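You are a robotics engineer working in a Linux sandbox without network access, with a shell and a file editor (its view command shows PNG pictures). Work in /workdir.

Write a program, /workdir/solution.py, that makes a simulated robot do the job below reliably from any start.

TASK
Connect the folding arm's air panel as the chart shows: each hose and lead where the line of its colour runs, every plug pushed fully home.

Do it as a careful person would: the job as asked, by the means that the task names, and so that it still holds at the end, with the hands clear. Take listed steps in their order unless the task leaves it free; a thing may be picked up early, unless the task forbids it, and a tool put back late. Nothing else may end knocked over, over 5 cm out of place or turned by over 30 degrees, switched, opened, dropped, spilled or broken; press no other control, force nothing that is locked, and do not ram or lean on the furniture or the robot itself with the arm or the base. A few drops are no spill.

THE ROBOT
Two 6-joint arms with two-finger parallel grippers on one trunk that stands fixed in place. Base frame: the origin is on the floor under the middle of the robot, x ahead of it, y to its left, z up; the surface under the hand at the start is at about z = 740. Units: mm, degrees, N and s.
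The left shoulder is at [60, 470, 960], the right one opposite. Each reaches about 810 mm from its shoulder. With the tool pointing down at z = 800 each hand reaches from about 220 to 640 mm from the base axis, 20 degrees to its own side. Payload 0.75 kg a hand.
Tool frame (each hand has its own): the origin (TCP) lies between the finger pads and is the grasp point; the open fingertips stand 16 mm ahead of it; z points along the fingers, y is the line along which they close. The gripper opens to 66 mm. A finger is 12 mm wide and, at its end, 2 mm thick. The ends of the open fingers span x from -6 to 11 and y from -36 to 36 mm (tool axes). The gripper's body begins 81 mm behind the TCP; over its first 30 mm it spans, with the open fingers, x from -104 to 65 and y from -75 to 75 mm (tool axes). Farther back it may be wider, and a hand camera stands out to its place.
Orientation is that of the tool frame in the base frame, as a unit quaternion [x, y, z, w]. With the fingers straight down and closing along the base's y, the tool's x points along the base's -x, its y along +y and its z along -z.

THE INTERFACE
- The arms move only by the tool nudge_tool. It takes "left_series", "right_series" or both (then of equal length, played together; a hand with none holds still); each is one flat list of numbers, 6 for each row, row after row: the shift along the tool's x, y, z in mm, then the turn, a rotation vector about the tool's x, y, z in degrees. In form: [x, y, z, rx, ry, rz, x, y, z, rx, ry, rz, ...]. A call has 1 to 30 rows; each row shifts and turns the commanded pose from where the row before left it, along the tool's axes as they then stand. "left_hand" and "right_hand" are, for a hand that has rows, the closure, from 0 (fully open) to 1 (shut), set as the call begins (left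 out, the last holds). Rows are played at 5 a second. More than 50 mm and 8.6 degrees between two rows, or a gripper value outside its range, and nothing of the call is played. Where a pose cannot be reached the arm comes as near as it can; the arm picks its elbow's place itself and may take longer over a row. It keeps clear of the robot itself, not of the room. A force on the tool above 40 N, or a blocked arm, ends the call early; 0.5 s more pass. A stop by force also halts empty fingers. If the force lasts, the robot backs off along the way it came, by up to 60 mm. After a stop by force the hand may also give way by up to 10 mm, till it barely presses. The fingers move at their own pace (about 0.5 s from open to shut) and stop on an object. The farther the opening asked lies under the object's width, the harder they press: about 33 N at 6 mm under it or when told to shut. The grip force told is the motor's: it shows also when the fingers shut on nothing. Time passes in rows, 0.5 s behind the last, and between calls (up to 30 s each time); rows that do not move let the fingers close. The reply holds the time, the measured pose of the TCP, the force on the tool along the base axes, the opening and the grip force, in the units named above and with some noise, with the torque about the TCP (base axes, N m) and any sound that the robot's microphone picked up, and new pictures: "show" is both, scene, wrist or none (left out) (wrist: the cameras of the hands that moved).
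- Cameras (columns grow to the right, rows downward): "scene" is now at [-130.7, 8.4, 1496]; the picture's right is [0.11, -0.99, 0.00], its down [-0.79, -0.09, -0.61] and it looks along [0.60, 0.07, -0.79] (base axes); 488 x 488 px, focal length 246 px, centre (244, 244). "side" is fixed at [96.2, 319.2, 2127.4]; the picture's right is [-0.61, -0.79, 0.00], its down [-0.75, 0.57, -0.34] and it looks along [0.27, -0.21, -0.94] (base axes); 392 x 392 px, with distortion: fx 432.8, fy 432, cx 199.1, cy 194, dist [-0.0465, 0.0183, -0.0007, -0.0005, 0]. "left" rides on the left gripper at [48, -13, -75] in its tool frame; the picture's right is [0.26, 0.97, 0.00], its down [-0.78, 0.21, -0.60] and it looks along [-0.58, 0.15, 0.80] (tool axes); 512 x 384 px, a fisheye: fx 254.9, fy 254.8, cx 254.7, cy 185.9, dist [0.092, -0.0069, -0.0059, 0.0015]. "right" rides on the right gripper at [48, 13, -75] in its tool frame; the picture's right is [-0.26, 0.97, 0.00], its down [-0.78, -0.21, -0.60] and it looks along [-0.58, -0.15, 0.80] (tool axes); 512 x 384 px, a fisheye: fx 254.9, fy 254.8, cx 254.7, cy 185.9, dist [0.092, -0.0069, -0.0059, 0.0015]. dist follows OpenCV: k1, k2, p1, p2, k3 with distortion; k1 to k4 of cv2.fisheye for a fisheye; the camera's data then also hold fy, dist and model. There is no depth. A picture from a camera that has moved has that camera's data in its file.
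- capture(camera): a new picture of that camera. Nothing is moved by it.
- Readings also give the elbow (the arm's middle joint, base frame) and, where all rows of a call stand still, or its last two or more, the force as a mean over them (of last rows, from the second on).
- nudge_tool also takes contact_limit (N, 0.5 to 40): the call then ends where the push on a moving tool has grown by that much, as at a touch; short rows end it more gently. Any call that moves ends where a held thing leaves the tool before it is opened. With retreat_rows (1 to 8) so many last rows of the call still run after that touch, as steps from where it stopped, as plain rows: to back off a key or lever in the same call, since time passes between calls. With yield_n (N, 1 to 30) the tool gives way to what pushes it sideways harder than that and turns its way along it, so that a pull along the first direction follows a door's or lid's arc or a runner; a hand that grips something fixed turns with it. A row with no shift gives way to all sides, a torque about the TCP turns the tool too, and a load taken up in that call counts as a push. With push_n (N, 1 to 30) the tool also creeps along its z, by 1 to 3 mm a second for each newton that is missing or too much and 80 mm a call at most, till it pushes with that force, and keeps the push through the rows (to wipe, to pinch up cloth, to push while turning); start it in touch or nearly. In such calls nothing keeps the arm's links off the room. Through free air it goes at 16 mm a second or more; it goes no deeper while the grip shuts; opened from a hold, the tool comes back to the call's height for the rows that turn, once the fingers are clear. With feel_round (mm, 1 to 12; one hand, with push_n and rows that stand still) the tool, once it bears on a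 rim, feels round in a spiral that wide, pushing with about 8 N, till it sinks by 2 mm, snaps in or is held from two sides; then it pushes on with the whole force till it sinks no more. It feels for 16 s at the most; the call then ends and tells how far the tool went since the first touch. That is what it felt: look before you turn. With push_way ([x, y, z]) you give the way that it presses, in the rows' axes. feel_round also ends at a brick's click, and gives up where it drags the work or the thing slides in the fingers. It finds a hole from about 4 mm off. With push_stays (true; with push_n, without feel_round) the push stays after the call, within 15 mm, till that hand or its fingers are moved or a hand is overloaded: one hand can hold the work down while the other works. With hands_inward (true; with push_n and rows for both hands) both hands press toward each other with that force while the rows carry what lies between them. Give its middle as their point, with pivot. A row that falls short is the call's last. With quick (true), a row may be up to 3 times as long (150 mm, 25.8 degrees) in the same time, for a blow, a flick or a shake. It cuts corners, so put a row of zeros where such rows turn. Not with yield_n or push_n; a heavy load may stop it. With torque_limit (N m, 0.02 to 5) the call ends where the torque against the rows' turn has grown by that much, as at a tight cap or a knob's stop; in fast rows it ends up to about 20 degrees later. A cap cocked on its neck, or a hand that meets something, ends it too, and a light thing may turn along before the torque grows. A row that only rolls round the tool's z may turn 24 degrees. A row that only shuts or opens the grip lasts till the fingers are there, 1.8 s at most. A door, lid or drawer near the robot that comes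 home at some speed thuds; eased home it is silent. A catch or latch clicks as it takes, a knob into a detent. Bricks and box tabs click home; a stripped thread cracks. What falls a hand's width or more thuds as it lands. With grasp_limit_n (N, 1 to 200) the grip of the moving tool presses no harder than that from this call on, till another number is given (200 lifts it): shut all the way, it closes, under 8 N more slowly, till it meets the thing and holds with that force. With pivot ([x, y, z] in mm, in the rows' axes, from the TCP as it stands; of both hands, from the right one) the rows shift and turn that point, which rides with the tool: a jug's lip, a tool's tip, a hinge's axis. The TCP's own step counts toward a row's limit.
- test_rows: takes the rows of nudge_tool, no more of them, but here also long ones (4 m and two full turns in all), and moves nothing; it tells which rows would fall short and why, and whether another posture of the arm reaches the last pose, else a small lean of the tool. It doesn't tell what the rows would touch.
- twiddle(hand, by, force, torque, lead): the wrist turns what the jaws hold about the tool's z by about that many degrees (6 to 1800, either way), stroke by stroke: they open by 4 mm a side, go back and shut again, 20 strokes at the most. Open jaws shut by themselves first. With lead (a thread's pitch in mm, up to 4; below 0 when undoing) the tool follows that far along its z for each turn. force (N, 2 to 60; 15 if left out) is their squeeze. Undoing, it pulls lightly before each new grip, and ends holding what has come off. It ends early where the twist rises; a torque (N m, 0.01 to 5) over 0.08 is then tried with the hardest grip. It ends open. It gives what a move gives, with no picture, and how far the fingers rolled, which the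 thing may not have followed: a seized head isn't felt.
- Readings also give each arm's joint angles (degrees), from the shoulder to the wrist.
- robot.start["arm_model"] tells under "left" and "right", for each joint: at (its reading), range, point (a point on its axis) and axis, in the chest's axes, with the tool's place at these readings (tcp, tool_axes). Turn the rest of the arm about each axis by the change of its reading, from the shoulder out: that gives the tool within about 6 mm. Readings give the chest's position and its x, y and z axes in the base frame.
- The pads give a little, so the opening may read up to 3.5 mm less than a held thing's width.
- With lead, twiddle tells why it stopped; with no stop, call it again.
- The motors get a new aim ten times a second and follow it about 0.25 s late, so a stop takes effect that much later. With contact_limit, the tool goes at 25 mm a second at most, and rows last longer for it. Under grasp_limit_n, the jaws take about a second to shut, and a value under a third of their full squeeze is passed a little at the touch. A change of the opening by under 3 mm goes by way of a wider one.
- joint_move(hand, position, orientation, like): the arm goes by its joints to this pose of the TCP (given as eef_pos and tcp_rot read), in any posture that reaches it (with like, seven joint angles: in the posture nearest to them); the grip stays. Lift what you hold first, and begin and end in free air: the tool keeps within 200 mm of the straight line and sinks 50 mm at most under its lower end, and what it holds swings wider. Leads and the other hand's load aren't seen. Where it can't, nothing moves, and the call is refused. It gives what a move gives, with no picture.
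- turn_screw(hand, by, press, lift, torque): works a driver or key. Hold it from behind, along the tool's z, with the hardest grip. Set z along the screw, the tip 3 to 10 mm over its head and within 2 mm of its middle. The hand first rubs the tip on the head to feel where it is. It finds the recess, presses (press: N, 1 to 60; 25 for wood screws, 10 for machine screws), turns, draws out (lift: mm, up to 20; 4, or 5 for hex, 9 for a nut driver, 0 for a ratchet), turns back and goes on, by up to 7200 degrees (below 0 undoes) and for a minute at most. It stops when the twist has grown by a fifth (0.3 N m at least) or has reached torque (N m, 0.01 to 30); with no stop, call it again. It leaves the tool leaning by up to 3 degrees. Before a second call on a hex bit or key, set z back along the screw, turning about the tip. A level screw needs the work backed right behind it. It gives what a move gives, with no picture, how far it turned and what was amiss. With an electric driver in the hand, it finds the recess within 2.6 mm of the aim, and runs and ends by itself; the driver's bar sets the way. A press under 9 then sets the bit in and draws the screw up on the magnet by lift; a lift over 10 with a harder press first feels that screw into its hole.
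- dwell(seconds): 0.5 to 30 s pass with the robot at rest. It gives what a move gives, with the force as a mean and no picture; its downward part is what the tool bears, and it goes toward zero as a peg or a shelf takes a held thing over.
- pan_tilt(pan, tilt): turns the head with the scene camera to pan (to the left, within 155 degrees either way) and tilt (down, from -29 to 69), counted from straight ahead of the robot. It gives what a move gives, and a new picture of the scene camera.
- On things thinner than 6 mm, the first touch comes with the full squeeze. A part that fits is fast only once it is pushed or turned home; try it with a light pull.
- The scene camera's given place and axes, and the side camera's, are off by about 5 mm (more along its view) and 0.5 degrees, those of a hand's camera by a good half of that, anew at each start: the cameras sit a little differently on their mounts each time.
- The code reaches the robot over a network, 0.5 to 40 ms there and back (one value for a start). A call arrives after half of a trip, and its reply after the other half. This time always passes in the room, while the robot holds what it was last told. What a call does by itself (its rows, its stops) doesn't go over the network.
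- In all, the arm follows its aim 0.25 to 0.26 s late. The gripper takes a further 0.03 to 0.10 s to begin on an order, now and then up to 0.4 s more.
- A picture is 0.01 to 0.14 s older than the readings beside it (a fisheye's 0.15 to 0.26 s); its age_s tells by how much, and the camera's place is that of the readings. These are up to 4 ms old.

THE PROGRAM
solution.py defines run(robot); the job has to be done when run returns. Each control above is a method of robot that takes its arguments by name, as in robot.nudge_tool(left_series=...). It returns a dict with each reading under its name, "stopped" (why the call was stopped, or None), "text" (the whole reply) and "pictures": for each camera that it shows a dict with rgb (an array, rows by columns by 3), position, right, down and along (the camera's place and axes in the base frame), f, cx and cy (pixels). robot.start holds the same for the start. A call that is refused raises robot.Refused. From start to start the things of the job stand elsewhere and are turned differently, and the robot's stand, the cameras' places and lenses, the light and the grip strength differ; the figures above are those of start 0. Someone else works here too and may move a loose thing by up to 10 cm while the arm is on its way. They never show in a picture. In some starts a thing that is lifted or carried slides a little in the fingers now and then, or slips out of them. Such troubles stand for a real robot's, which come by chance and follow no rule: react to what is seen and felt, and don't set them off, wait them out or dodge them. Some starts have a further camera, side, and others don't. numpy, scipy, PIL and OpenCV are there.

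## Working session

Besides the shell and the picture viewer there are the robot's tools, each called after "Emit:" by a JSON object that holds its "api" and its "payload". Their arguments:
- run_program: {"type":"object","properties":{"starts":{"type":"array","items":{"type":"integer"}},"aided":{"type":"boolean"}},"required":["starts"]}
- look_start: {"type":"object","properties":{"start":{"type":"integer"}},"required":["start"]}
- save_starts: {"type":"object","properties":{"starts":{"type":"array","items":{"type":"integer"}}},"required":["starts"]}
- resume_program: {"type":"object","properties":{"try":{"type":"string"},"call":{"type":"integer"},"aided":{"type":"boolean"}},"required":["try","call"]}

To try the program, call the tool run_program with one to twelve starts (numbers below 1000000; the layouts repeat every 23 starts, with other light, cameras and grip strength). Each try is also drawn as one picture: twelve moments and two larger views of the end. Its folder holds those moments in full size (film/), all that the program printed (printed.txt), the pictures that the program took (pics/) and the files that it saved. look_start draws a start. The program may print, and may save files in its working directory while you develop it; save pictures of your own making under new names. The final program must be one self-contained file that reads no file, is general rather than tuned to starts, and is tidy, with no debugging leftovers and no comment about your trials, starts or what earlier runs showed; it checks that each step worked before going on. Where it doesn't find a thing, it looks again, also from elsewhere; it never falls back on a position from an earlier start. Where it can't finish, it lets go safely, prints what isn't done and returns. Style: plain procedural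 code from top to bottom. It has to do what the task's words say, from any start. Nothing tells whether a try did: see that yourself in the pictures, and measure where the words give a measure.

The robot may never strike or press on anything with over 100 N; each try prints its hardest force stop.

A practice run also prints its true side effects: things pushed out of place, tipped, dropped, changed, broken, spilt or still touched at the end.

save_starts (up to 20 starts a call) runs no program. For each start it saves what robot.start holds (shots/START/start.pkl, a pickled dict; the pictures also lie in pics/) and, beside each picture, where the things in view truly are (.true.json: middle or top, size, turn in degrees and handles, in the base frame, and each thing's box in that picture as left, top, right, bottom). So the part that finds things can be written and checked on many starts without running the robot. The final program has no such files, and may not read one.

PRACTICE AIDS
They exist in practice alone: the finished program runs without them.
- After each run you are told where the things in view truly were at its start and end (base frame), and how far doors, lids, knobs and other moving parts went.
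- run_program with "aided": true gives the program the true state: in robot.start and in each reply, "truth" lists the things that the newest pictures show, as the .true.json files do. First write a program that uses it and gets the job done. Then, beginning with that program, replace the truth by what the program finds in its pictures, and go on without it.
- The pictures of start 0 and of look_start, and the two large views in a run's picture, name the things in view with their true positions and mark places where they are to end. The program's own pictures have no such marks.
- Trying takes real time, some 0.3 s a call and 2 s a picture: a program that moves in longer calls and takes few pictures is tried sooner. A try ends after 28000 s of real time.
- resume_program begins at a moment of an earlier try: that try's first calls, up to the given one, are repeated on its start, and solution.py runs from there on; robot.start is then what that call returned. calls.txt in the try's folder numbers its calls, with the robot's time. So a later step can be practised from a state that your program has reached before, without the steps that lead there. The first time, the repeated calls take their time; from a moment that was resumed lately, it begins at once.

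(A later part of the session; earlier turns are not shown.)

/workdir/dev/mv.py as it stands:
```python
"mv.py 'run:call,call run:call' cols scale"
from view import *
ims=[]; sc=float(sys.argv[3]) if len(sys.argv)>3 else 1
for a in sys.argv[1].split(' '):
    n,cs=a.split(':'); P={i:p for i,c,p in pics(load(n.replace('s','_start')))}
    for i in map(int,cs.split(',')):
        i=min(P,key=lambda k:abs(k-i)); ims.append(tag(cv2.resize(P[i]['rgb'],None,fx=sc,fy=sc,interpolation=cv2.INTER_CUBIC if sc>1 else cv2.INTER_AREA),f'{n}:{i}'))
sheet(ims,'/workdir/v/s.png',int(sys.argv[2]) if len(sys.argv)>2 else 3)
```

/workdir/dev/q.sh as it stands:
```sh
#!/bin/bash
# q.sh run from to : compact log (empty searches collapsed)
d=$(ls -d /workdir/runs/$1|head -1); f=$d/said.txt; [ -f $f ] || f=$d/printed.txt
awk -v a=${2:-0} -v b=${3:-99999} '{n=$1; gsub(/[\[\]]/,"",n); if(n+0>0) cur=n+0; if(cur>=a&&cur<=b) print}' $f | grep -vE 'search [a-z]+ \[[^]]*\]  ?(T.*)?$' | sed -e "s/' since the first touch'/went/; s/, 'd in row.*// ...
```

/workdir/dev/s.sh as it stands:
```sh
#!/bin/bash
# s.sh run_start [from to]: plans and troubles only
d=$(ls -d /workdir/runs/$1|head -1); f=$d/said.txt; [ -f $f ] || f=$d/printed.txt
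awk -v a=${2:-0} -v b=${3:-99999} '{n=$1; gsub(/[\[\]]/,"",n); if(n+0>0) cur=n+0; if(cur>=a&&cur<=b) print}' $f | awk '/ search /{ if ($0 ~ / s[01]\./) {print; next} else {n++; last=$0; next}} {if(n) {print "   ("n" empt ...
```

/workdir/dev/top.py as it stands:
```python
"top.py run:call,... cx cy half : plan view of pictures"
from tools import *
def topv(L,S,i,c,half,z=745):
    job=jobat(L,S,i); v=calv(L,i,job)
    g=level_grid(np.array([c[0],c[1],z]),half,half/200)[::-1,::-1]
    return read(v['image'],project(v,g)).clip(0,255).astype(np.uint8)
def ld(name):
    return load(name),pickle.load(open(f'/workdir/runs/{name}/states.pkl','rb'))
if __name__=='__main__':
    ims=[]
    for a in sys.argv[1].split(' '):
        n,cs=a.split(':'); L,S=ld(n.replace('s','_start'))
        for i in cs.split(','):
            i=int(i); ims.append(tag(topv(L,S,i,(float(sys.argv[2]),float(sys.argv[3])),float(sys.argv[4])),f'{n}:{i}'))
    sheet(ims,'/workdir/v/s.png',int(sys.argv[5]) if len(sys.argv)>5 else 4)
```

Emit:
{"api": "run_program", "payload": {"starts": [1,4,5,8,12,15,17,20], "aided": true}}

```text
start 1: the program ran to its end; ended at 704 s after 491 calls; force stops 0; side effects: none; picture: runs/018_start1/film.png
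truly, at the start (base frame, mm): blue hose middle [316.0, 298.0, 743.0]; blue hose plug middle [294.0, 188.0, 747.0], turned 175.0 degrees; blue hose plug middle [341.0, 189.0, 747.0], turned 176.0 degrees; red hose middle [484.0, 438.0, 743.0]; red hose plug middle [486.0, 326.0, 747.0], turned 21.0 degrees; red hose plug middle [533.0, 337.0, 747.0], turned 22.0 degrees; green hose middle [401.0, -220.0, 744.0]; green hose plug middle [326.0, -134.0, 747.0], turned 27.0 degrees; green hose plug middle [370.0, -114.0, 747.0], turned 46.0 degrees; black lead middle [450.0, -296.0, 743.0]; black lead plug middle [405.0, -195.0, 746.0], turned 18.0 degrees; black lead plug middle [452.0, -186.0, 746.0], turned 32.0 degrees; yellow lead middle [628.0, 387.0, 743.0]; yellow lead plug middle [661.0, 281.0, 746.0], turned 167.0 degrees; yellow lead plug middle [702.0, 305.0, 746.0], turned 137.0 degrees
truly, at the end (base frame, mm): blue hose middle [511.0, 115.0, 868.0]; blue hose plug middle [458.0, 72.0, 796.0], turned 111.0 degrees; blue hose plug middle [458.0, 150.0, 796.0], turned 177.0 degrees; red hose middle [529.0, 106.0, 869.0]; red hose plug middle [458.0, 24.0, 797.0], turned 106.0 degrees; red hose plug middle [580.0, 200.0, 796.0], turned -175.0 degrees; green hose middle [558.0, 8.0, 869.0]; green hose plug middle [580.0, 86.0, 796.0], turned 163.0 degrees; green hose plug middle [458.0, -24.0, 796.0], turned -6.0 degrees; black lead middle [548.0, -141.0, 824.0]; black lead plug middle [458.0, -88.0, 798.0], turned 44.0 degrees; black lead plug middle [579.0, -97.0, 799.0], turned -3.0 degrees; yellow lead middle [551.0, 63.0, 818.0]; yellow lead plug middle [580.0, -54.0, 799.0], turned -14.0 degrees; yellow lead plug middle [580.0, 143.0, 798.0],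 turned 178.0 degrees
home: ['SW', 'HOME', 'B', 'UP', 'DOWN', 'A', 'ARM', 'COIL', 'OUT', 'P']
real 651 sim 703.7 None

start 4: the program ran to its end; ended at 544 s after 364 calls; force stops 1, the hardest at 46 N; side effects: none; picture: runs/018_start4/film.png
truly, at the start (base frame, mm): blue hose middle [261.0, 278.0, 743.0]; blue hose plug middle [308.0, 175.0, 747.0], turned -149.0 degrees; blue hose plug middle [347.0, 204.0, 747.0], turned -148.0 degrees; red hose middle [424.0, 408.0, 743.0]; red hose plug middle [457.0, 300.0, 747.0], turned 37.0 degrees; red hose plug middle [499.0, 324.0, 747.0], turned 38.0 degrees; green hose middle [386.0, -242.0, 743.0]; green hose plug middle [321.0, -151.0, 747.0], turned 27.0 degrees; green hose plug middle [365.0, -132.0, 747.0], turned 33.0 degrees; black lead middle [516.0, -346.0, 743.0]; black lead plug middle [502.0, -237.0, 746.0], turned 3.0 degrees; black lead plug middle [550.0, -241.0, 746.0], turned 11.0 degrees; yellow lead middle [629.0, 398.0, 743.0]; yellow lead plug middle [670.0, 295.0, 746.0], turned 171.0 degrees; yellow lead plug middle [710.0, 322.0, 746.0], turned 141.0 degrees
truly, at the end (base frame, mm): blue hose middle [508.0, 113.0, 871.0]; blue hose plug middle [457.0, 72.0, 797.0], turned 111.0 degrees; blue hose plug middle [458.0, 150.0, 796.0], turned -169.0 degrees; red hose middle [541.0, 109.0, 808.0]; red hose plug middle [457.0, 24.0, 796.0], turned 105.0 degrees; red hose plug middle [580.0, 200.0, 797.0], turned -171.0 degrees; green hose middle [513.0, 14.0, 812.0]; green hose plug middle [579.0, 86.0, 797.0], turned -171.0 degrees; green hose plug middle [458.0, -24.0, 796.0], turned 14.0 degrees; black lead middle [544.0, -145.0, 832.0]; black lead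 plug middle [458.0, -88.0, 800.0], turned 50.0 degrees; black lead plug middle [580.0, -96.0, 798.0], turned -3.0 degrees; yellow lead middle [613.0, 32.0, 819.0]; yellow lead plug middle [579.0, -54.0, 799.0], turned 87.0 degrees; yellow lead plug middle [580.0, 143.0, 798.0], turned -180.0 degrees
home: ['SW', 'HOME', 'B', 'UP', 'DOWN', 'A', 'ARM', 'COIL', 'OUT', 'P']
real 503 sim 544.0 1, the hardest at 46 N

start 5: the program ran to its end; ended at 911 s after 660 calls; force stops 6, the hardest at 41 N; side effects: none; picture: runs/018_start5/film.png
truly, at the start (base frame, mm): blue hose middle [394.0, 450.0, 743.0]; blue hose plug middle [408.0, 338.0, 747.0], turned -166.0 degrees; blue hose plug middle [453.0, 354.0, 747.0], turned -166.0 degrees; red hose middle [519.0, 417.0, 743.0]; red hose plug middle [498.0, 306.0, 747.0], turned 9.0 degrees; red hose plug middle [546.0, 307.0, 747.0], turned 10.0 degrees; green hose middle [331.0, -319.0, 743.0]; green hose plug middle [341.0, -206.0, 747.0], turned -13.0 degrees; green hose plug middle [387.0, -221.0, 747.0], turned -8.0 degrees; black lead middle [568.0, -304.0, 743.0]; black lead plug middle [519.0, -205.0, 746.0], turned 21.0 degrees; black lead plug middle [566.0, -193.0, 746.0], turned 29.0 degrees; yellow lead middle [703.0, 438.0, 743.0]; yellow lead plug middle [644.0, 345.0, 746.0], turned 117.0 degrees; yellow lead plug middle [689.0, 328.0, 746.0], turned 88.0 degrees
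truly, at the end (base frame, mm): blue hose middle [515.0, 112.0, 857.0]; blue hose plug middle [458.0, 72.0, 796.0], turned 93.0 degrees; blue hose plug middle [458.0, 150.0, 796.0], turned 178.0 degrees; red hose middle [535.0, 102.0, 866.0]; red hose plug middle [458.0, 24.0, 796.0], turned 110.0 degrees; red hose plug middle [580.0, 200.0, 796.0], turned -178.0 degrees; green hose middle [549.0, -4.0, 817.0]; green hose plug middle [579.0, 86.0, 796.0], turned 177.0 degrees; green hose plug middle [458.0, -24.0, 796.0], turned -25.0 degrees; black lead middle [621.0, -172.0, 796.0]; black lead plug middle [555.0, -260.0, 747.0], turned 13.0 degrees; black lead plug middle [580.0, -96.0, 798.0], turned 6.0 degrees; yellow lead middle [612.0, 33.0, 815.0]; yellow lead plug middle [580.0, -53.0, 798.0], turned 75.0 degrees; yellow lead plug middle [580.0, 143.0, 798.0], turned -168.0 degrees
home: ['SW', 'HOME', 'B', 'UP', 'DOWN', 'A', 'ARM', 'OUT', 'P']
real 800 sim 911.4 6, the hardest at 41 N

start 8: the program ran to its end; ended at 557 s after 368 calls; force stops 0; side effects: none; picture: runs/018_start8/film.png
truly, at the start (base frame, mm): blue hose middle [289.0, 337.0, 743.0]; blue hose plug middle [321.0, 229.0, 747.0], turned -157.0 degrees; blue hose plug middle [363.0, 252.0, 747.0], turned -157.0 degrees; red hose middle [492.0, 395.0, 743.0]; red hose plug middle [443.0, 294.0, 747.0], turned -6.0 degrees; red hose plug middle [489.0, 282.0, 747.0], turned -5.0 degrees; green hose middle [405.0, -305.0, 743.0]; green hose plug middle [321.0, -230.0, 747.0], turned 40.0 degrees; green hose plug middle [360.0, -202.0, 747.0], turned 45.0 degrees; black lead middle [615.0, -334.0, 743.0]; black lead plug middle [564.0, -236.0, 746.0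], turned 23.0 degrees; black lead plug middle [610.0, -223.0, 746.0], turned 31.0 degrees; yellow lead middle [589.0, 474.0, 743.0]; yellow lead plug middle [559.0, 367.0, 746.0], turned 134.0 degrees; yellow lead plug middle [607.0, 365.0, 746.0], turned 104.0 degrees
truly, at the end (base frame, mm): blue hose middle [507.0, 114.0, 873.0]; blue hose plug middle [458.0, 72.0, 796.0], turned 113.0 degrees; blue hose plug middle [458.0, 150.0, 796.0], turned -169.0 degrees; red hose middle [534.0, 101.0, 866.0]; red hose plug middle [458.0, 24.0, 796.0], turned 106.0 degrees; red hose plug middle [580.0, 200.0, 796.0], turned -173.0 degrees; green hose middle [551.0, 27.0, 816.0]; green hose plug middle [580.0, 86.0, 796.0], turned -159.0 degrees; green hose plug middle [458.0, -24.0, 797.0], turned 10.0 degrees; black lead middle [558.0, -151.0, 779.0]; black lead plug middle [415.0, -113.0, 750.0], turned 67.0 degrees; black lead plug middle [580.0, -96.0, 798.0], turned 5.0 degrees; yellow lead middle [556.0, 34.0, 819.0]; yellow lead plug middle [579.0, -54.0, 799.0], turned 60.0 degrees; yellow lead plug middle [579.0, 142.0, 800.0], turned -175.0 degrees
home: ['SW', 'HOME', 'B', 'UP', 'DOWN', 'A', 'ARM', 'OUT', 'P']
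real 517 sim 557.2 None

start 12: the program ran to its end; ended at 520 s after 358 calls; force stops 0; side effects: none; picture: runs/018_start12/film.png
truly, at the start (base frame, mm): blue hose middle [391.0, 341.0, 743.0]; blue hose plug middle [323.0, 251.0, 747.0], turned 149.0 degrees; blue hose plug middle [367.0, 231.0, 747.0], turned 150.0 degrees; red hose middle [506.0, 460.0, 743.0]; red hose plug middle [471.0, 353.0, 747.0], turned 1.0 degrees; red hose plug middle [518.0, 348.0, 747.0], turned 3.0 degrees; green hose middle [441.0, -333.0, 743.0]; green hose plug middle [390.0, -233.0, 747.0], turned 19.0 degrees; green hose plug middle [436.0, -221.0, 747.0], turned 24.0 degrees; black lead middle [557.0, -338.0, 743.0]; black lead plug middle [575.0, -229.0, 746.0], turned -14.0 degrees; black lead plug middle [620.0, -247.0, 746.0], turned -6.0 degrees; yellow lead middle [682.0, 445.0, 743.0]; yellow lead plug middle [604.0, 367.0, 746.0], turned 105.0 degrees; yellow lead plug middle [645.0, 341.0, 746.0], turned 75.0 degrees
truly, at the end (base frame, mm): blue hose middle [516.0, 109.0, 849.0]; blue hose plug middle [457.0, 72.0, 796.0], turned 108.0 degrees; blue hose plug middle [458.0, 150.0, 797.0], turned -175.0 degrees; red hose middle [535.0, 102.0, 865.0]; red hose plug middle [458.0, 24.0, 796.0], turned 85.0 degrees; red hose plug middle [580.0, 200.0, 797.0], turned -169.0 degrees; green hose middle [555.0, 5.0, 873.0]; green hose plug middle [579.0, 86.0, 796.0], turned -159.0 degrees; green hose plug middle [458.0, -24.0, 797.0], turned 1.0 degrees; black lead middle [538.0, -142.0, 824.0]; black lead plug middle [458.0, -88.0, 799.0], turned 65.0 degrees; black lead plug middle [580.0, -96.0, 798.0], turned -3.0 degrees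; yellow lead middle [614.0, 43.0, 854.0]; yellow lead plug middle [580.0, -54.0, 798.0], turned 89.0 degrees; yellow lead plug middle [579.0, 143.0, 799.0], turned -161.0 degrees
home: ['SW', 'HOME', 'B', 'UP', 'DOWN', 'A', 'ARM', 'COIL', 'OUT', 'P']
real 470 sim 520.4 None

start 15: the program ran to its end; ended at 877 s after 596 calls; force stops 1, the hardest at 40 N; side effects: none; picture: runs/018_start15/film.png
truly, at the start (base frame, mm): blue hose middle [446.0, 332.0, 743.0]; blue hose plug middle [391.0, 234.0, 747.0], turned 157.0 degrees; blue hose plug middle [437.0, 220.0, 747.0], turned 158.0 degrees; red hose middle [534.0, 366.0, 743.0]; red hose plug middle [493.0, 261.0, 747.0], turned 6.0 degrees; red hose plug middle [540.0, 253.0, 747.0], turned 1.0 degrees; green hose middle [334.0, -360.0, 743.0]; green hose plug middle [271.0, -267.0, 747.0], turned 25.0 degrees; green hose plug middle [316.0, -249.0, 747.0], turned 31.0 degrees; black lead middle [600.0, -438.0, 743.0]; black lead plug middle [554.0, -337.0, 746.0], turned 20.0 degrees; black lead plug middle [601.0, -327.0, 746.0], turned 28.0 degrees; yellow lead middle [580.0, 298.0, 744.0]; yellow lead plug middle [600.0, 189.0, 746.0], turned -157.0 degrees; yellow lead plug middle [644.0, 208.0, 746.0], turned -158.0 degrees
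truly, at the end (base frame, mm): blue hose middle [513.0, 11.0, 865.0]; blue hose plug middle [458.0, -28.0, 796.0], turned 90.0 degrees; blue hose plug middle [458.0, 50.0, 796.0], turned -171.0 degrees; red hose middle [594.0, 28.0, 822.0]; red hose plug middle [579.0, 101.0, 796.0], turned 129.0 degrees; red hose plug middle [514.0, 74.0, 760.0], turned -92.0 degrees; green hose middle [559.0, -94.0, 868.0]; green hose plug middle [580.0, -14.0, 796.0], turned 125.0 degrees; green hose plug middle [458.0, -124.0, 796.0], turned 46.0 degrees; black lead middle [550.0, -250.0, 779.0]; black lead plug middle [408.0, -205.0, 750.0], turned 63.0 degrees; black lead plug middle [580.0, -196.0, 798.0], turned 2.0 degrees; yellow lead middle [576.0, -16.0, 814.0]; yellow lead plug middle [579.0, -152.0, 799.0], turned 156.0 degrees; yellow lead plug middle [580.0, 43.0, 798.0], turned -178.0 degrees
home: ['SW', 'HOME', 'B', 'UP', 'DOWN', 'ARM', 'OUT', 'P']
real 787 sim 877.2 1, the hardest at 40 N

start 17: the program ran to its end; ended at 586 s after 408 calls; force stops 0; side effects: none; picture: runs/018_start17/film.png
truly, at the start (base frame, mm): blue hose middle [273.0, 335.0, 743.0]; blue hose plug middle [313.0, 229.0, 747.0], turned -153.0 degrees; blue hose plug middle [353.0, 255.0, 747.0], turned -152.0 degrees; red hose middle [522.0, 415.0, 743.0]; red hose plug middle [504.0, 304.0, 747.0], turned 10.0 degrees; red hose plug middle [552.0, 306.0, 747.0], turned 12.0 degrees; green hose middle [346.0, -214.0, 743.0]; green hose plug middle [319.0, -105.0, 747.0], turned 6.0 degrees; green hose plug middle [367.0, -103.0, 747.0], turned 11.0 degrees; black lead middle [544.0, -303.0, 743.0]; black lead plug middle [588.0, -202.0, 746.0],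 turned -28.0 degrees; black lead plug middle [627.0, -230.0, 746.0], turned -20.0 degrees; yellow lead middle [684.0, 415.0, 743.0]; yellow lead plug middle [654.0, 308.0, 746.0], turned 134.0 degrees; yellow lead plug middle [702.0, 305.0, 746.0], turned 104.0 degrees
truly, at the end (base frame, mm): blue hose middle [515.0, 112.0, 854.0]; blue hose plug middle [457.0, 72.0, 796.0], turned 111.0 degrees; blue hose plug middle [458.0, 150.0, 796.0], turned -160.0 degrees; red hose middle [513.0, 139.0, 817.0]; red hose plug middle [458.0, 24.0, 796.0], turned 107.0 degrees; red hose plug middle [580.0, 200.0, 797.0], turned -172.0 degrees; green hose middle [496.0, 1.0, 826.0]; green hose plug middle [580.0, 86.0, 797.0], turned -10.0 degrees; green hose plug middle [458.0, -24.0, 797.0], turned 9.0 degrees; black lead middle [537.0, -143.0, 818.0]; black lead plug middle [458.0, -88.0, 798.0], turned 49.0 degrees; black lead plug middle [580.0, -96.0, 798.0], turned -7.0 degrees; yellow lead middle [687.0, 175.0, 778.0]; yellow lead plug middle [580.0, 143.0, 798.0], turned 177.0 degrees; yellow lead plug middle [852.0, 131.0, 749.0], turned 68.0 degrees
home: ['SW', 'B', 'UP', 'DOWN', 'A', 'ARM', 'COIL', 'OUT', 'P']
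real 542 sim 585.7 None

start 20: the program ran to its end; ended at 1093 s after 727 calls; force stops 2, the hardest at 40 N; side effects: none; picture: runs/018_start20/film.png
truly, at the start (base frame, mm): blue hose middle [357.0, 361.0, 743.0]; blue hose plug middle [305.0, 261.0, 747.0], turned 159.0 degrees; blue hose plug middle [352.0, 249.0, 747.0], turned 160.0 degrees; red hose middle [484.0, 481.0, 743.0]; red hose plug middle [486.0, 368.0, 747.0], turned 21.0 degrees; red hose plug middle [532.0, 379.0, 747.0], turned 22.0 degrees; green hose middle [268.0, -231.0, 743.0]; green hose plug middle [287.0, -120.0, 747.0], turned -18.0 degrees; green hose plug middle [331.0, -138.0, 747.0], turned -13.0 degrees; black lead middle [626.0, -285.0, 743.0]; black lead plug middle [549.0, -205.0, 746.0], turned 39.0 degrees; black lead plug middle [590.0, -180.0, 746.0], turned 47.0 degrees; yellow lead middle [631.0, 489.0, 743.0]; yellow lead plug middle [597.0, 383.0, 746.0], turned 132.0 degrees; yellow lead plug middle [645.0, 379.0, 746.0], turned 102.0 degrees
truly, at the end (base frame, mm): blue hose middle [513.0, 166.0, 859.0]; blue hose plug middle [458.0, 122.0, 796.0], turned 144.0 degrees; blue hose plug middle [457.0, 200.0, 797.0], turned 180.0 degrees; red hose middle [536.0, 342.0, 788.0]; red hose plug middle [440.0, 385.0, 748.0], turned -19.0 degrees; red hose plug middle [580.0, 250.0, 797.0], turned -171.0 degrees; green hose middle [509.0, 60.0, 814.0]; green hose plug middle [580.0, 136.0, 796.0], turned 164.0 degrees; green hose plug middle [458.0, 26.0, 796.0], turned 14.0 degrees; black lead middle [581.0, -106.0, 780.0]; black lead plug middle [440.0, -98.0, 747.0], turned 77.0 degrees; black lead plug middle [580.0,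 -46.0, 798.0], turned 16.0 degrees; yellow lead middle [617.0, 94.0, 849.0]; yellow lead plug middle [579.0, -4.0, 799.0], turned 113.0 degrees; yellow lead plug middle [580.0, 193.0, 798.0], turned -169.0 degrees
home: ['SW', 'HOME', 'B', 'UP', 'ARM', 'OUT', 'P']
real 1009 sim 1092.7 2, the hardest at 40 N
```

```bash
cd /workdir; for s in 5 8 15 17; do echo == $s; dev/s.sh 018_start$s 0 9999 125; done
```

```text
== 5
47 PLAN yel690.8,332.2,745.1 h-109 r-3 s0.56 SW 13.0 left (38, 12, 37) straight t 82.0
70 SNAP 16
76 PLAN yel649.3,346.7,746.1 h92 r1 s0.57 HOME 18.7 left (-38, 0, 29) straight t 125.0
 [83] the force on the tool passed its limit at 40 N
83 missed 14.2 T652,354,746/90 T580,143,798/1
89 PLAN yel650.8,362.1,745.6 h91 r-2 s0.60 HOME 18.1 left (-38, 0, 37) straight t 146.8
91 PLAN yel653.9,360.6,747.6 h94 r0 s0.87 HOME 24.1 left (-20, -12, 29) straight t 153.9
 [99] the held thing left the tool
99 missed 0.0 T652,356,746/90 T580,143,798/1
105 PLAN yel655.6,363.7,745.7 h91 r0 s0.62 HOME 22.1 left (-38, -12, 29) straight t 172.8
125 SNAP 16
133 PLAN gre389.0,-223.7,746.8 h73 r-1 s0.74 B 1.9 right (0, 0, 45) straight t 215.2
256 PLAN gre353.1,-266.0,747.3 h57 r-1 s0.73 B 2.6 right (0, 0, 45) straight t 352.7
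282 SNAP 16
290 PLAN gre316.2,-54.4,747.1 h-147 r-1 s0.56 UP 6.4 left (38, 0, 37) straight t 406.9
 [298] the force on the tool passed its limit at 40 N
298 missed 28.6 T308,-62,747/90 T458,-24,796/0
306 PLAN gre313.9,-63.8,747.0 h-141 r1 s0.70 UP 6.4 left (20, 0, 37) straight t 433.5
329 SNAP 19
339 PLAN red518.8,311.1,747.4 h-97 r1 s0.62 DOWN 3.2 left (0, 0, 45) straight t 480.5
363 SNAP 19
369 PLAN red650.9,424.6,747.0 h93 r1 s0.74 A 5.9 left (-38, 0, 37) straight t 523.5
389 SNAP 16
397 PLAN bla569.0,-196.9,747.3 h103 r1 s0.87 ARM 3.9 right (-20, 0, 37) straight t 567.2
420 SNAP 16
 (2 empty) 428 search black [ 550. -210. 740.] T385,-125,746/90 T580,-96,798/1
430 PLAN bla386.0,-128.8,746.6 h158 r1 s0.76 COIL 5.5 right (-38, 0, 45) straight t 616.3
546 PLAN bla557.1,-243.7,746.4 h-79 r1 s0.84 COIL 6.0 right (20, 0, 22) straight t 740.8
 [553] the force on the tool passed its limit at 41 N
553 missed 28.6 T551,-242,746/90 T580,-96,798/1
559 PLAN bla553.3,-249.7,746.6 h-79 r-0 s0.80 COIL 5.4 right (20, 0, 29) straight t 759.0
 [567] the force on the tool passed its limit at 40 N
567 missed 11.5 T550,-245,748/92 T580,-96,798/1
573 PLAN bla551.0,-253.4,747.0 h-82 r1 s0.84 COIL 6.1 right (38, 0, 29) straight t 781.3
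 [580] the force on the tool passed its limit at 41 N
580 missed 31.1 T553,-254,746/90 T580,-96,798/1
586 PLAN bla554.9,-261.4,746.8 h-87 r1 s0.78 COIL 7.5 right (38, 0, 22) straight t 804.3
 [593] the force on the tool passed its limit at 41 N
593 missed 38.0 T555,-260,747/90 T580,-96,798/1
601 PLAN blu456.5,357.1,747.2 h-72 r2 s0.74 OUT 1.5 left (0, 0, 37) straight t 829.5
625 SNAP 19
631 PLAN blu414.3,325.5,746.8 h135 r0 s0.60 P 3.7 left (20, 0, 29) straight t 873.7
652 SNAP 19
== 8
47 PLAN yel605.6,370.8,745.3 h-92 r-0 s0.68 SW 3.4 left (20, 0, 37) straight t 82.3
70 SNAP 16
76 PLAN yel693.1,359.7,745.8 h77 r1 s0.53 HOME 13.8 left (-38, 0, 37) straight t 126.6
79 PLAN yel694.9,359.5,745.7 h79 r-1 s0.85 HOME 17.6 left (-38, -12, 37) straight t 135.0
100 SNAP 16
108 PLAN gre361.6,-202.4,747.4 h127 r-0 s0.74 B 1.4 right (0, 0, 37) straight t 175.3
132 SNAP 16
140 PLAN gre256.4,86.8,746.6 h159 r-1 s0.76 UP 5.5 left (-20, 0, 37) straight t 223.1
163 SNAP 19
169 PLAN red489.3,289.1,746.8 h-103 r0 s0.75 DOWN 3.0 left (0, 0, 45) straight t 259.8
194 SNAP 19
200 PLAN red626.5,432.3,746.6 h97 r2 s0.82 A 5.1 left (-20, 0, 37) straight t 303.0
222 SNAP 19
230 PLAN bla611.7,-219.8,746.0 h105 r-1 s0.92 ARM 4.9 right (-20, 0, 37) straight t 348.4
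254 SNAP 16
 (21 empty) 306 search black [290. 420. 740.] T415,-113,750/90 T580,-96,798/1
308 PLAN blu363.4,257.2,747.6 h-61 r2 s0.70 OUT 2.4 left (0, 0, 37) straight t 471.4
334 SNAP 19
340 PLAN blu349.3,280.3,746.7 h163 r0 s0.52 P 3.1 left (20, 0, 37) straight t 521.0
360 SNAP 16
== 15
47 PLAN yel638.1,210.1,746.3 h-66 r-1 s0.55 SW 4.4 left (0, 0, 45) straight t 82.2
74 SNAP 16
 (1 empty) 80 search yellow [601. 212. 740.] T596,214,746/90 T580,43,798/0
82 PLAN yel591.2,214.9,746.0 h-91 r-1 s0.54 HOME 40.1 left (0, 0, 5) leave yel328.1,-0.5,746.4 h-165 r0 s0.00 t 133.6
99 PLAN yel334.1,-4.0,746.2 h-146 r-1 s0.59 HOME 10.8 right (-38, 0, 22) straight t 160.5
103 PLAN yel330.9,-7.6,747.2 h-135 r-31 s0.73 HOME 3.2 right (0, 0, 29) straight t 170.7
107 PLAN yel333.2,-11.0,759.8 h-134 r9 s0.63 HOME 22.8 right (-20, 0, 5) lean yel370.0,2.0,746.4 h90 r0 s0.00 t 177.5
137 SNAP 16
143 PLAN gre311.1,-253.9,747.6 h112 r-1 s0.80 B 1.2 right (0, 0, 37) straight t 225.5
 (1 empty) 248 search green [ 290. -420. 740.] T323,-32,748/90 T315,-290,749/81
248 PLAN gre310.8,-295.3,747.7 h99 r-1 s0.71 B 1.3 right (0, 0, 37) straight t 342.6
 [255] the force on the tool passed its limit at 40 N
255 missed 13.4 T323,-32,748/90 T313,-291,749/81
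 (1 empty) 265 search green [ 290. -420. 740.] T323,-32,748/90 T313,-291,749/81
265 PLAN gre309.4,-296.2,747.8 h98 r-3 s0.75 B 1.1 right (0, 0, 45) straight t 367.4
 [275] the held thing left the tool
289 PLAN gre257.5,-184.1,747.7 h9 r-3 s0.72 B 12.7 right (0, 0, 5) lean gre270.0,-242.0,747.4 h-90 r0 s0.00 t 408.2
324 SNAP 22
330 PLAN gre330.8,-76.5,747.1 h-140 r0 s0.79 UP 8.7 left (38, 0, 37) straight t 472.0
353 SNAP 16
359 PLAN red481.8,233.9,747.8 h117 r-3 s0.61 DOWN 6.5 left (0, 0, 22) straight t 514.5
386 SNAP 22
 (8 empty) 406 search red [290. 210. 740.] T579,101,796/2 T514,74,760/59
408 PLAN red513.1,76.4,757.1 h168 r-34 s0.56 A 9.5 left (0, 0, 29) straight t 590.9
 (21 empty) 462 search red [ 290. -420. 740.] T579,101,796/2 T514,74,760/59
464 PLAN bla595.8,-331.3,746.5 h103 r0 s0.90 ARM 3.6 right (-20, 0, 37) straight t 677.7
489 SNAP 19
 (20 empty) 537 search black [290. 420. 740.] T408,-205,750/90 T580,-196,798/1
539 PLAN blu432.6,222.8,747.5 h-107 r0 s0.85 OUT 1.6 left (0, 0, 37) straight t 796.9
562 SNAP 16
568 PLAN blu357.6,205.8,746.9 h151 r-0 s0.70 P 3.7 left (20, 0, 37) straight t 840.3
588 SNAP 16
== 17
51 PLAN yel647.7,305.3,746.4 h-93 r1 s0.58 SW 5.4 left (20, 0, 37) straight t 86.8
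77 SNAP 16
 (21 empty) 125 search yellow [ 290. -420. 740.] T580,143,798/0 T852,131,749/90
127 PLAN gre359.7,-108.2,747.1 h92 r0 s0.72 B 1.9 right (0, 0, 37) straight t 200.8
151 SNAP 16
159 PLAN gre351.0,16.9,747.9 h137 r-1 s0.50 UP 15.8 left (0, 0, 5) lean gre329.5,-21.9,747.4 h-105 r0 s0.00 t 250.0
175 caged F[ 3. -5. -4.]
190 SNAP 19
196 PLAN red544.8,302.3,747.3 h-76 r0 s0.75 DOWN 2.8 left (0, 0, 45) straight t 299.5
220 SNAP 19
226 PLAN red509.5,283.1,746.5 h176 r-0 s0.70 A 6.9 left (20, 0, 22) straight t 341.9
247 SNAP 19
255 PLAN bla619.0,-233.2,746.3 h54 r-0 s0.85 ARM 3.1 right (0, 0, 37) straight t 379.9
280 SNAP 16
 (2 empty) 288 search black [ 550. -210. 740.] T382,-163,747/90 T580,-96,798/1
290 PLAN bla371.8,-168.6,746.3 h173 r0 s0.84 COIL 2.7 right (-20, 0, 37) straight t 433.2
292 PLAN bla373.3,-165.7,751.3 h167 r34 s0.58 COIL 12.8 right (0, 0, 5) lean bla491.7,-221.0,746.4 h-30 r0 s0.00 t 437.6
296 PLAN bla373.2,-168.7,746.4 h173 r2 s0.77 COIL 3.4 right (0, 0, 37) straight t 443.7
318 SNAP 19
326 PLAN blu347.2,256.1,747.3 h-58 r1 s0.75 OUT 2.7 left (-20, 0, 37) straight t 483.1
351 SNAP 19
357 PLAN blu412.3,357.8,747.2 h119 r-4 s0.76 P 2.8 left (20, 0, 37) straight t 529.3
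400 SNAP 19
```

```bash
cd /workdir; dev/q.sh 018_start5 76 100 140; echo ...; dev/q.sh 018_start5 133 160 140; echo ...;  dev/q.sh 018_start5 290 300; dev/q.sh 018_start5 430 460; dev/q.sh 018_start5 546 560
```

```text
76 search yellow [612. 310. 740.] yel649.3,346.7,746.1 h92 r1 s0.57 T644,340,747/90 T580,143,798/2
76 PLAN yel649.3,346.7,746.1 h92 r1 s0.57 HOME 18.7 left (-38, 0, 29) straight None t 125.0
78 near yel650.4,346.7,746.0 h94 r1 s0.88 T644,340,747/90 T580,143,798/2
80 over yel649.9,346.0,745.7 h93 r-1 s0.78
82 down [-1.4 0.2 3. ] F[-3. -1. 12.]
 [83] the force on the tool passed its limit at 40 N (the readings are from {'d in row 1 (left hand)': 'the force on the tool passed its lim
83 missed 14.2 T652,354,746/90 T580,143,798/1
89 search yellow [649. 345. 740.] yel650.8,362.1,745.6 h91 r-2 s0.60 T647,355,747/90 T580,143,798/1
89 PLAN yel650.8,362.1,745.6 h91 r-2 s0.60 HOME 18.1 left (-38, 0, 37) straight None t 146.8
91 near yel653.9,360.6,747.6 h94 r0 s0.87 T647,355,747/90 T580,143,798/1
91 PLAN yel653.9,360.6,747.6 h94 r0 s0.87 HOME 24.1 left (-20, -12, 29) straight None t 153.9
93 near yel653.3,361.0,746.7 h95 r1 s0.86 T647,355,747/90 T580,143,798/1
95 over yel652.6,360.4,746.7 h94 r-0 s0.85
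97 down [-2.5 -3.7 6.6] F[-14. 6. 14.]
 [99] the held thing left the tool; the commanded pose is now the measured {'d in row 4 (left hand)': 'the held thing left the tool; the com
99 missed 0.0 T652,356,746/90 T580,143,798/1
...
133 search green [ 365. -218. 740.] gre389.0,-223.7,746.8 h73 r-1 s0.74 gre343.4,-209.3,746.8 h72 r-1 s0.74 T341,-206,747/90 T387,-221,747/9
133 PLAN gre389.0,-223.7,746.8 h73 r-1 s0.74 B 1.9 right (0, 0, 45) straight None t 215.2
135 near gre389.7,-221.3,745.9 h73 r1 s0.81 T341,-206,747/90 T387,-221,747/90
137 over gre389.7,-221.0,746.2 h73 r0 s0.79
139 down [ 0.4 -1.2 1.5] F[-5. -6. 11.]
142 held along 23.7 perp -7.1 y 0.7 a 45.3 s0.78 o13.7 T388,-221,795/90 Ta45
142 plug in B right cost 0.8 0.0
142 trail [256.1 72.2 0. ] 12.0 0.3694719060848591 0.3632338626558147
147 held along 22.8 perp -7.2 y 1.8 a 44.7 s0.68 o13.7 T458,-23,852/1
147 socket [ 0.1 -0.2 -0.1] 6 True
149 held along 22.8 perp -7.9 y 1.6 a 45.5 s0.70 o13.7 T458,-25,823/2
149 socket [ 0.3 -0.5 0.1] 6 True
152 dab [-0.9 -0.4 1.7]
154 push 9 [-0.3 0.1 -4.4] F[5. 4. 6.] 
155 push 13 [-0.1 0.2 -8.1] F[5. 4. 9.] 
156 push 16 [ 0.3 0.2 -10.6] F[ 5. 8. 14.] 
157 push 19 [ 0.3 0.5 -11.1] F[ 0. -1. 15.] 
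158 push 22 [ 0.3 0.5 -11.9] F[ 1. -1. 22.] 
159 push 25 [ 0.3 0.5 -12.2] F[ 3. 3. 24.] 
160 push 28 [ 0.3 0.4 -12.4] F[ 1. 2. 26.] 
...
290 search green [310. 47. 740.] gre316.2,-54.4,747.1 h-147 r-1 s0.56 T309,-56,748/90 T458,-24,796/0
290 PLAN gre316.2,-54.4,747.1 h-147 r-1 s0.56 UP 6.4 left (38, 0, 37) straight None t 406.9
293 near gre315.1,-58.1,747.3 h-146 r0 s0.76 T309,-56,748/90 T458,-24,796/0
295 over gre314.9,-58.1,747.4 h-147 r-3 s0.78
297 down [-0.5 0.7 2.5] F[ 2. 1. 10.]
 [298] the force on the tool passed its limit at 40 N (the readings are from {'d in row 1 (left hand)': 'the force on the tool passed its limit at 40 
298 missed 28.6 T308,-62,747/90 T458,-24,796/0
430 search black [ 420. -210. 740.] bla386.0,-128.8,746.6 h158 r1 s0.76 T385,-125,746/90 T580,-96,798/1
430 PLAN bla386.0,-128.8,746.6 h158 r1 s0.76 COIL 5.5 right (-38, 0, 45) straight None t 616.3
432 near bla386.9,-123.9,745.2 h158 r-0 s0.73 T385,-125,746/90 T580,-96,798/1
434 over bla386.9,-123.7,744.4 h158 r-6 s0.66
436 down [-1.5 -0.6 4.3] F[-2. -6. 16.]
439 held along 16.8 perp -8.1 y 1.1 a 45.9 s0.70 o11.5 T390,-129,798/87 Ta46
439 plug in COIL right cost 1.3 -4.0
441 held along 16.0 perp -8.5 y 1.7 a 45.2 s0.66 o11.3 T457,-88,850/0
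441 socket [-0.4 -0.9 -0.1] 1 True
443 held along 16.2 perp -8.9 y 1.7 a 46.0 s0.56 o11.3 T457,-90,822/1
443 socket [-0.3 -0.3 -1. ] 2 True
446 dab [-1. -0. 1.7]
448 push 9 [-0.2 0.1 -2.9] F[2. 5. 8.] 
449 push 13 [-0.4 0.3 -4.2] F[ 2. -1. 10.] 
450 push 16 [-0.2 0.3 -5.6] F[ 0. 1. 16.] 
451 push 19 [-0.2 0.4 -5.6] F[-0. -1. 18.] 
452 push 22 [-0.1 0.3 -5.7] F[ 1. -1. 24.] 
453 push 25 [-0.2 0.3 -5.7] F[-1. 1. 25.] 
454 push 28 [-0.1 0.4 -5.7] F[ 1. 1. 26.] 
455 push 31 [-0.1 0.4 -5.7] F[ 0. -1. 30.] 
456 push 33 [-0.1 0.4 -5.7] F[-1. -3. 34.] 
460 held along 16.1 perp -8.5 y 1.8 a 45.5 s0.60 o11.3 T457,-89,824/1
460 socket [-0.1 -0.5 -0.6] 2 True
546 search black [ 550. -240. 740.] bla557.1,-243.7,746.4 h-79 r1 s0.84 T554,-236,747/90 T580,-96,798/1
546 PLAN bla557.1,-243.7,746.4 h-79 r1 s0.84 COIL 6.0 right (20, 0, 22) straight None t 740.8
548 near bla559.3,-243.3,745.6 h-78 r-0 s0.73 T554,-236,747/90 T580,-96,798/1
550 over bla558.3,-242.6,743.2 h-79 r-5 s0.71
552 down [ 0.4 -0. 5.2] F[-10. -5. 16.]
 [553] the force on the tool passed its limit at 41 N (the readings are from {' in row 1 (right hand)': 'the force on the tool passed its limit at 41 
553 missed 28.6 T551,-242,746/90 T580,-96,798/1
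559 search black [ 557. -242. 740.] bla553.3,-249.7,746.6 h-79 r-0 s0.80 T551,-242,746/90 T580,-96,798/1
559 PLAN bla553.3,-249.7,746.6 h-79 r-0 s0.80 COIL 5.4 right (20, 0, 29) straight None t 759.0
```

```bash
cd /workdir; dev/q.sh 018_start5 160 185 120;  dev/q.sh 018_start5 272 284 120; dev/q.sh 018_start15 150 175 120; cd dev; python3 - <<'E'
from top import *
L,S=ld('018_start5')
for i in list(range(153,170)): print(i,L[i][2].get('heard'),end='|')
print(L[160][2]['text'])
E
```

```text
160 push 28 [ 0.3 0.4 -12.4] F[ 1. 2. 26.] 
161 push 31 [ 0.3 0.6 -12.5] F[ 4. 5. 28.] 
162 push 33 [ 0.3 0.8 -12.7] F[ 0. -4. 34.] 
166 held along 22.9 perp -7.3 y 1.5 a 43.7 s0.68 o13.7 T457,-26,820/0
166 socket [ 0.3 -0.4 0.2] 6 True
169 dab [-0.7 -0.7 -0.5]
171 push 9 [-1.7 -0.1 -4.6] F[2. 1. 5.] 
172 push 13 [-1.8 -0.3 -8.3] F[ 6. 8. 10.] 
173 push 16 [ -1.6 -0. -10.3] F[ 3. 3. 13.] 
174 push 19 [ -1.7 0.4 -11.4] F[ 2. -0. 18.] 
175 push 22 [ -1.5 0.3 -11.6] F[-0. -1. 20.] 
176 push 25 [ -1.7 0.2 -11.8] F[ 0. 3. 26.] 
177 push 28 [ -1.7 0.1 -11.9] F[ 3. 5. 26.] 
178 push 31 [ -1.7 0.3 -12.3] F[-2. -6. 29.] 
179 push 33 [ -1.6 0.3 -12.6] F[ 2. 7. 34.] 
183 held along 23.3 perp -7.0 y 1.6 a 43.6 s0.68 o13.7 T456,-25,822/1
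183 socket [-0.2 -0.6 -0.3] 6 True
273 held along 22.7 perp -8.1 y 1.1 a 47.0 s0.71 o13.7 T458,-26,846/4
273 socket [ 0.3 -0.7 -0.1] 7 True
275 held along 22.2 perp -8.1 y 1.5 a 47.7 s0.66 o13.7 T459,-26,821/1
275 socket [ 0.2 -0.3 -0.3] 6 True
278 dab [ 0.1 -0.2 1.7]
280 push 9 [-0.5 0. -3.9] F[6. 5. 6.] 
281 push 13 [-0.5 0.3 -7.5] F[3. 1. 8.] 
 [282] None {'heard': 'snap'}
282 push 16 [ -0.3 0.3 -13.5] F[ 8. 8. 11.] snap
152 held along 23.4 perp -9.4 y -1.7 a 54.8 s0.76 o13.4 T314,-249,797/90 Ta54
152 plug in B right cost 1.0 0.0
152 trail [246.5 -26.2 0. ] 6.0 0.1867093911218774 0.2367098226599944
157 held along 22.5 perp -8.2 y 0.3 a 55.7 s0.77 o13.4 T456,-120,853/0
157 socket [ 1.3 -1.8 -0.7] 5 True
159 held along 22.4 perp -8.5 y 0.3 a 55.6 s0.78 o13.4 T458,-126,825/1
159 socket [ 0.6 -1.2 -1.1] 6 True
162 dab [0.3 1. 3.8]
164 push 9 [1.1 1.5 1. ] F[0. 3. 8.] 
165 push 13 [-0.2 3.6 -0.3] F[ 1. -2. 13.] 
166 push 16 [-0.1 3.3 -0.5] F[-0. 2. 17.] 
170 held along 22.4 perp -8.5 y 0.3 a 56.0 s0.79 o13.4 T457,-124,823/0
170 socket [ 0.5 -1.4 -0.4] 6 True
173 dab [-0. 0.5 4.2]
175 push 9 [ 0.3 0.5 -0.7] F[-2. 0. 10.] 
153 None|154 None|155 None|156 None|157 None|158 None|159 None|160 None|161 None|162 None|163 None|164 None|165 None|166 None|167 None|168 None|169 None|t: 253.7
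left_eef_pos: [329.0, 471.0, 1001.1]
left_tcp_rot: [-0.002, 1.0, 0.013, -0.004]
left_contact_force: [0.0, -0.4, -0.3]
left_torque: [0.02, -0.01, -0.01]
left_opening: 24.7
left_grasp_force: 0.1
left_joint angles: [0.9, -15.4, 0.0, 117.8, -1.5, 78.1, 1.3]
left_elbow: [38.0, 470.0, 1265.1]
right_eef_pos: [450.0, -15.1, 811.2]
right_tcp_rot: [-0.013, 0.917, 0.013, 0.399]
right_contact_force: [1.1, 1.8, 26.0]
right_torque: [0.11, -0.09, -0.15]
right_opening: 13.7
right_grasp_force: 32.6
right_joint angles: [61.4, 47.9, 0.0, 76.4, -60.8, 45.7, 100.6]
right_elbow: [186.0, -239.1, 1117.0]
right joints allow a turn about the tool's z of: [70.0, -270.0]
chest position: [-0.3, -0.0, 959.8]
chest axes: [[1.0, 0.0, 0.0003], [0.0, 1.0, -0.0001], [-0.0003, 0.0001, 1.0]]
head pan, tilt: [0.0, 45.1]
stops so far: 1, the hardest at 40 N
```

```bash
cd /workdir/dev; python3 mv.py "018s5:147,149,166 018s15:157,159,170" 3 1
```

```text
(no output)
```

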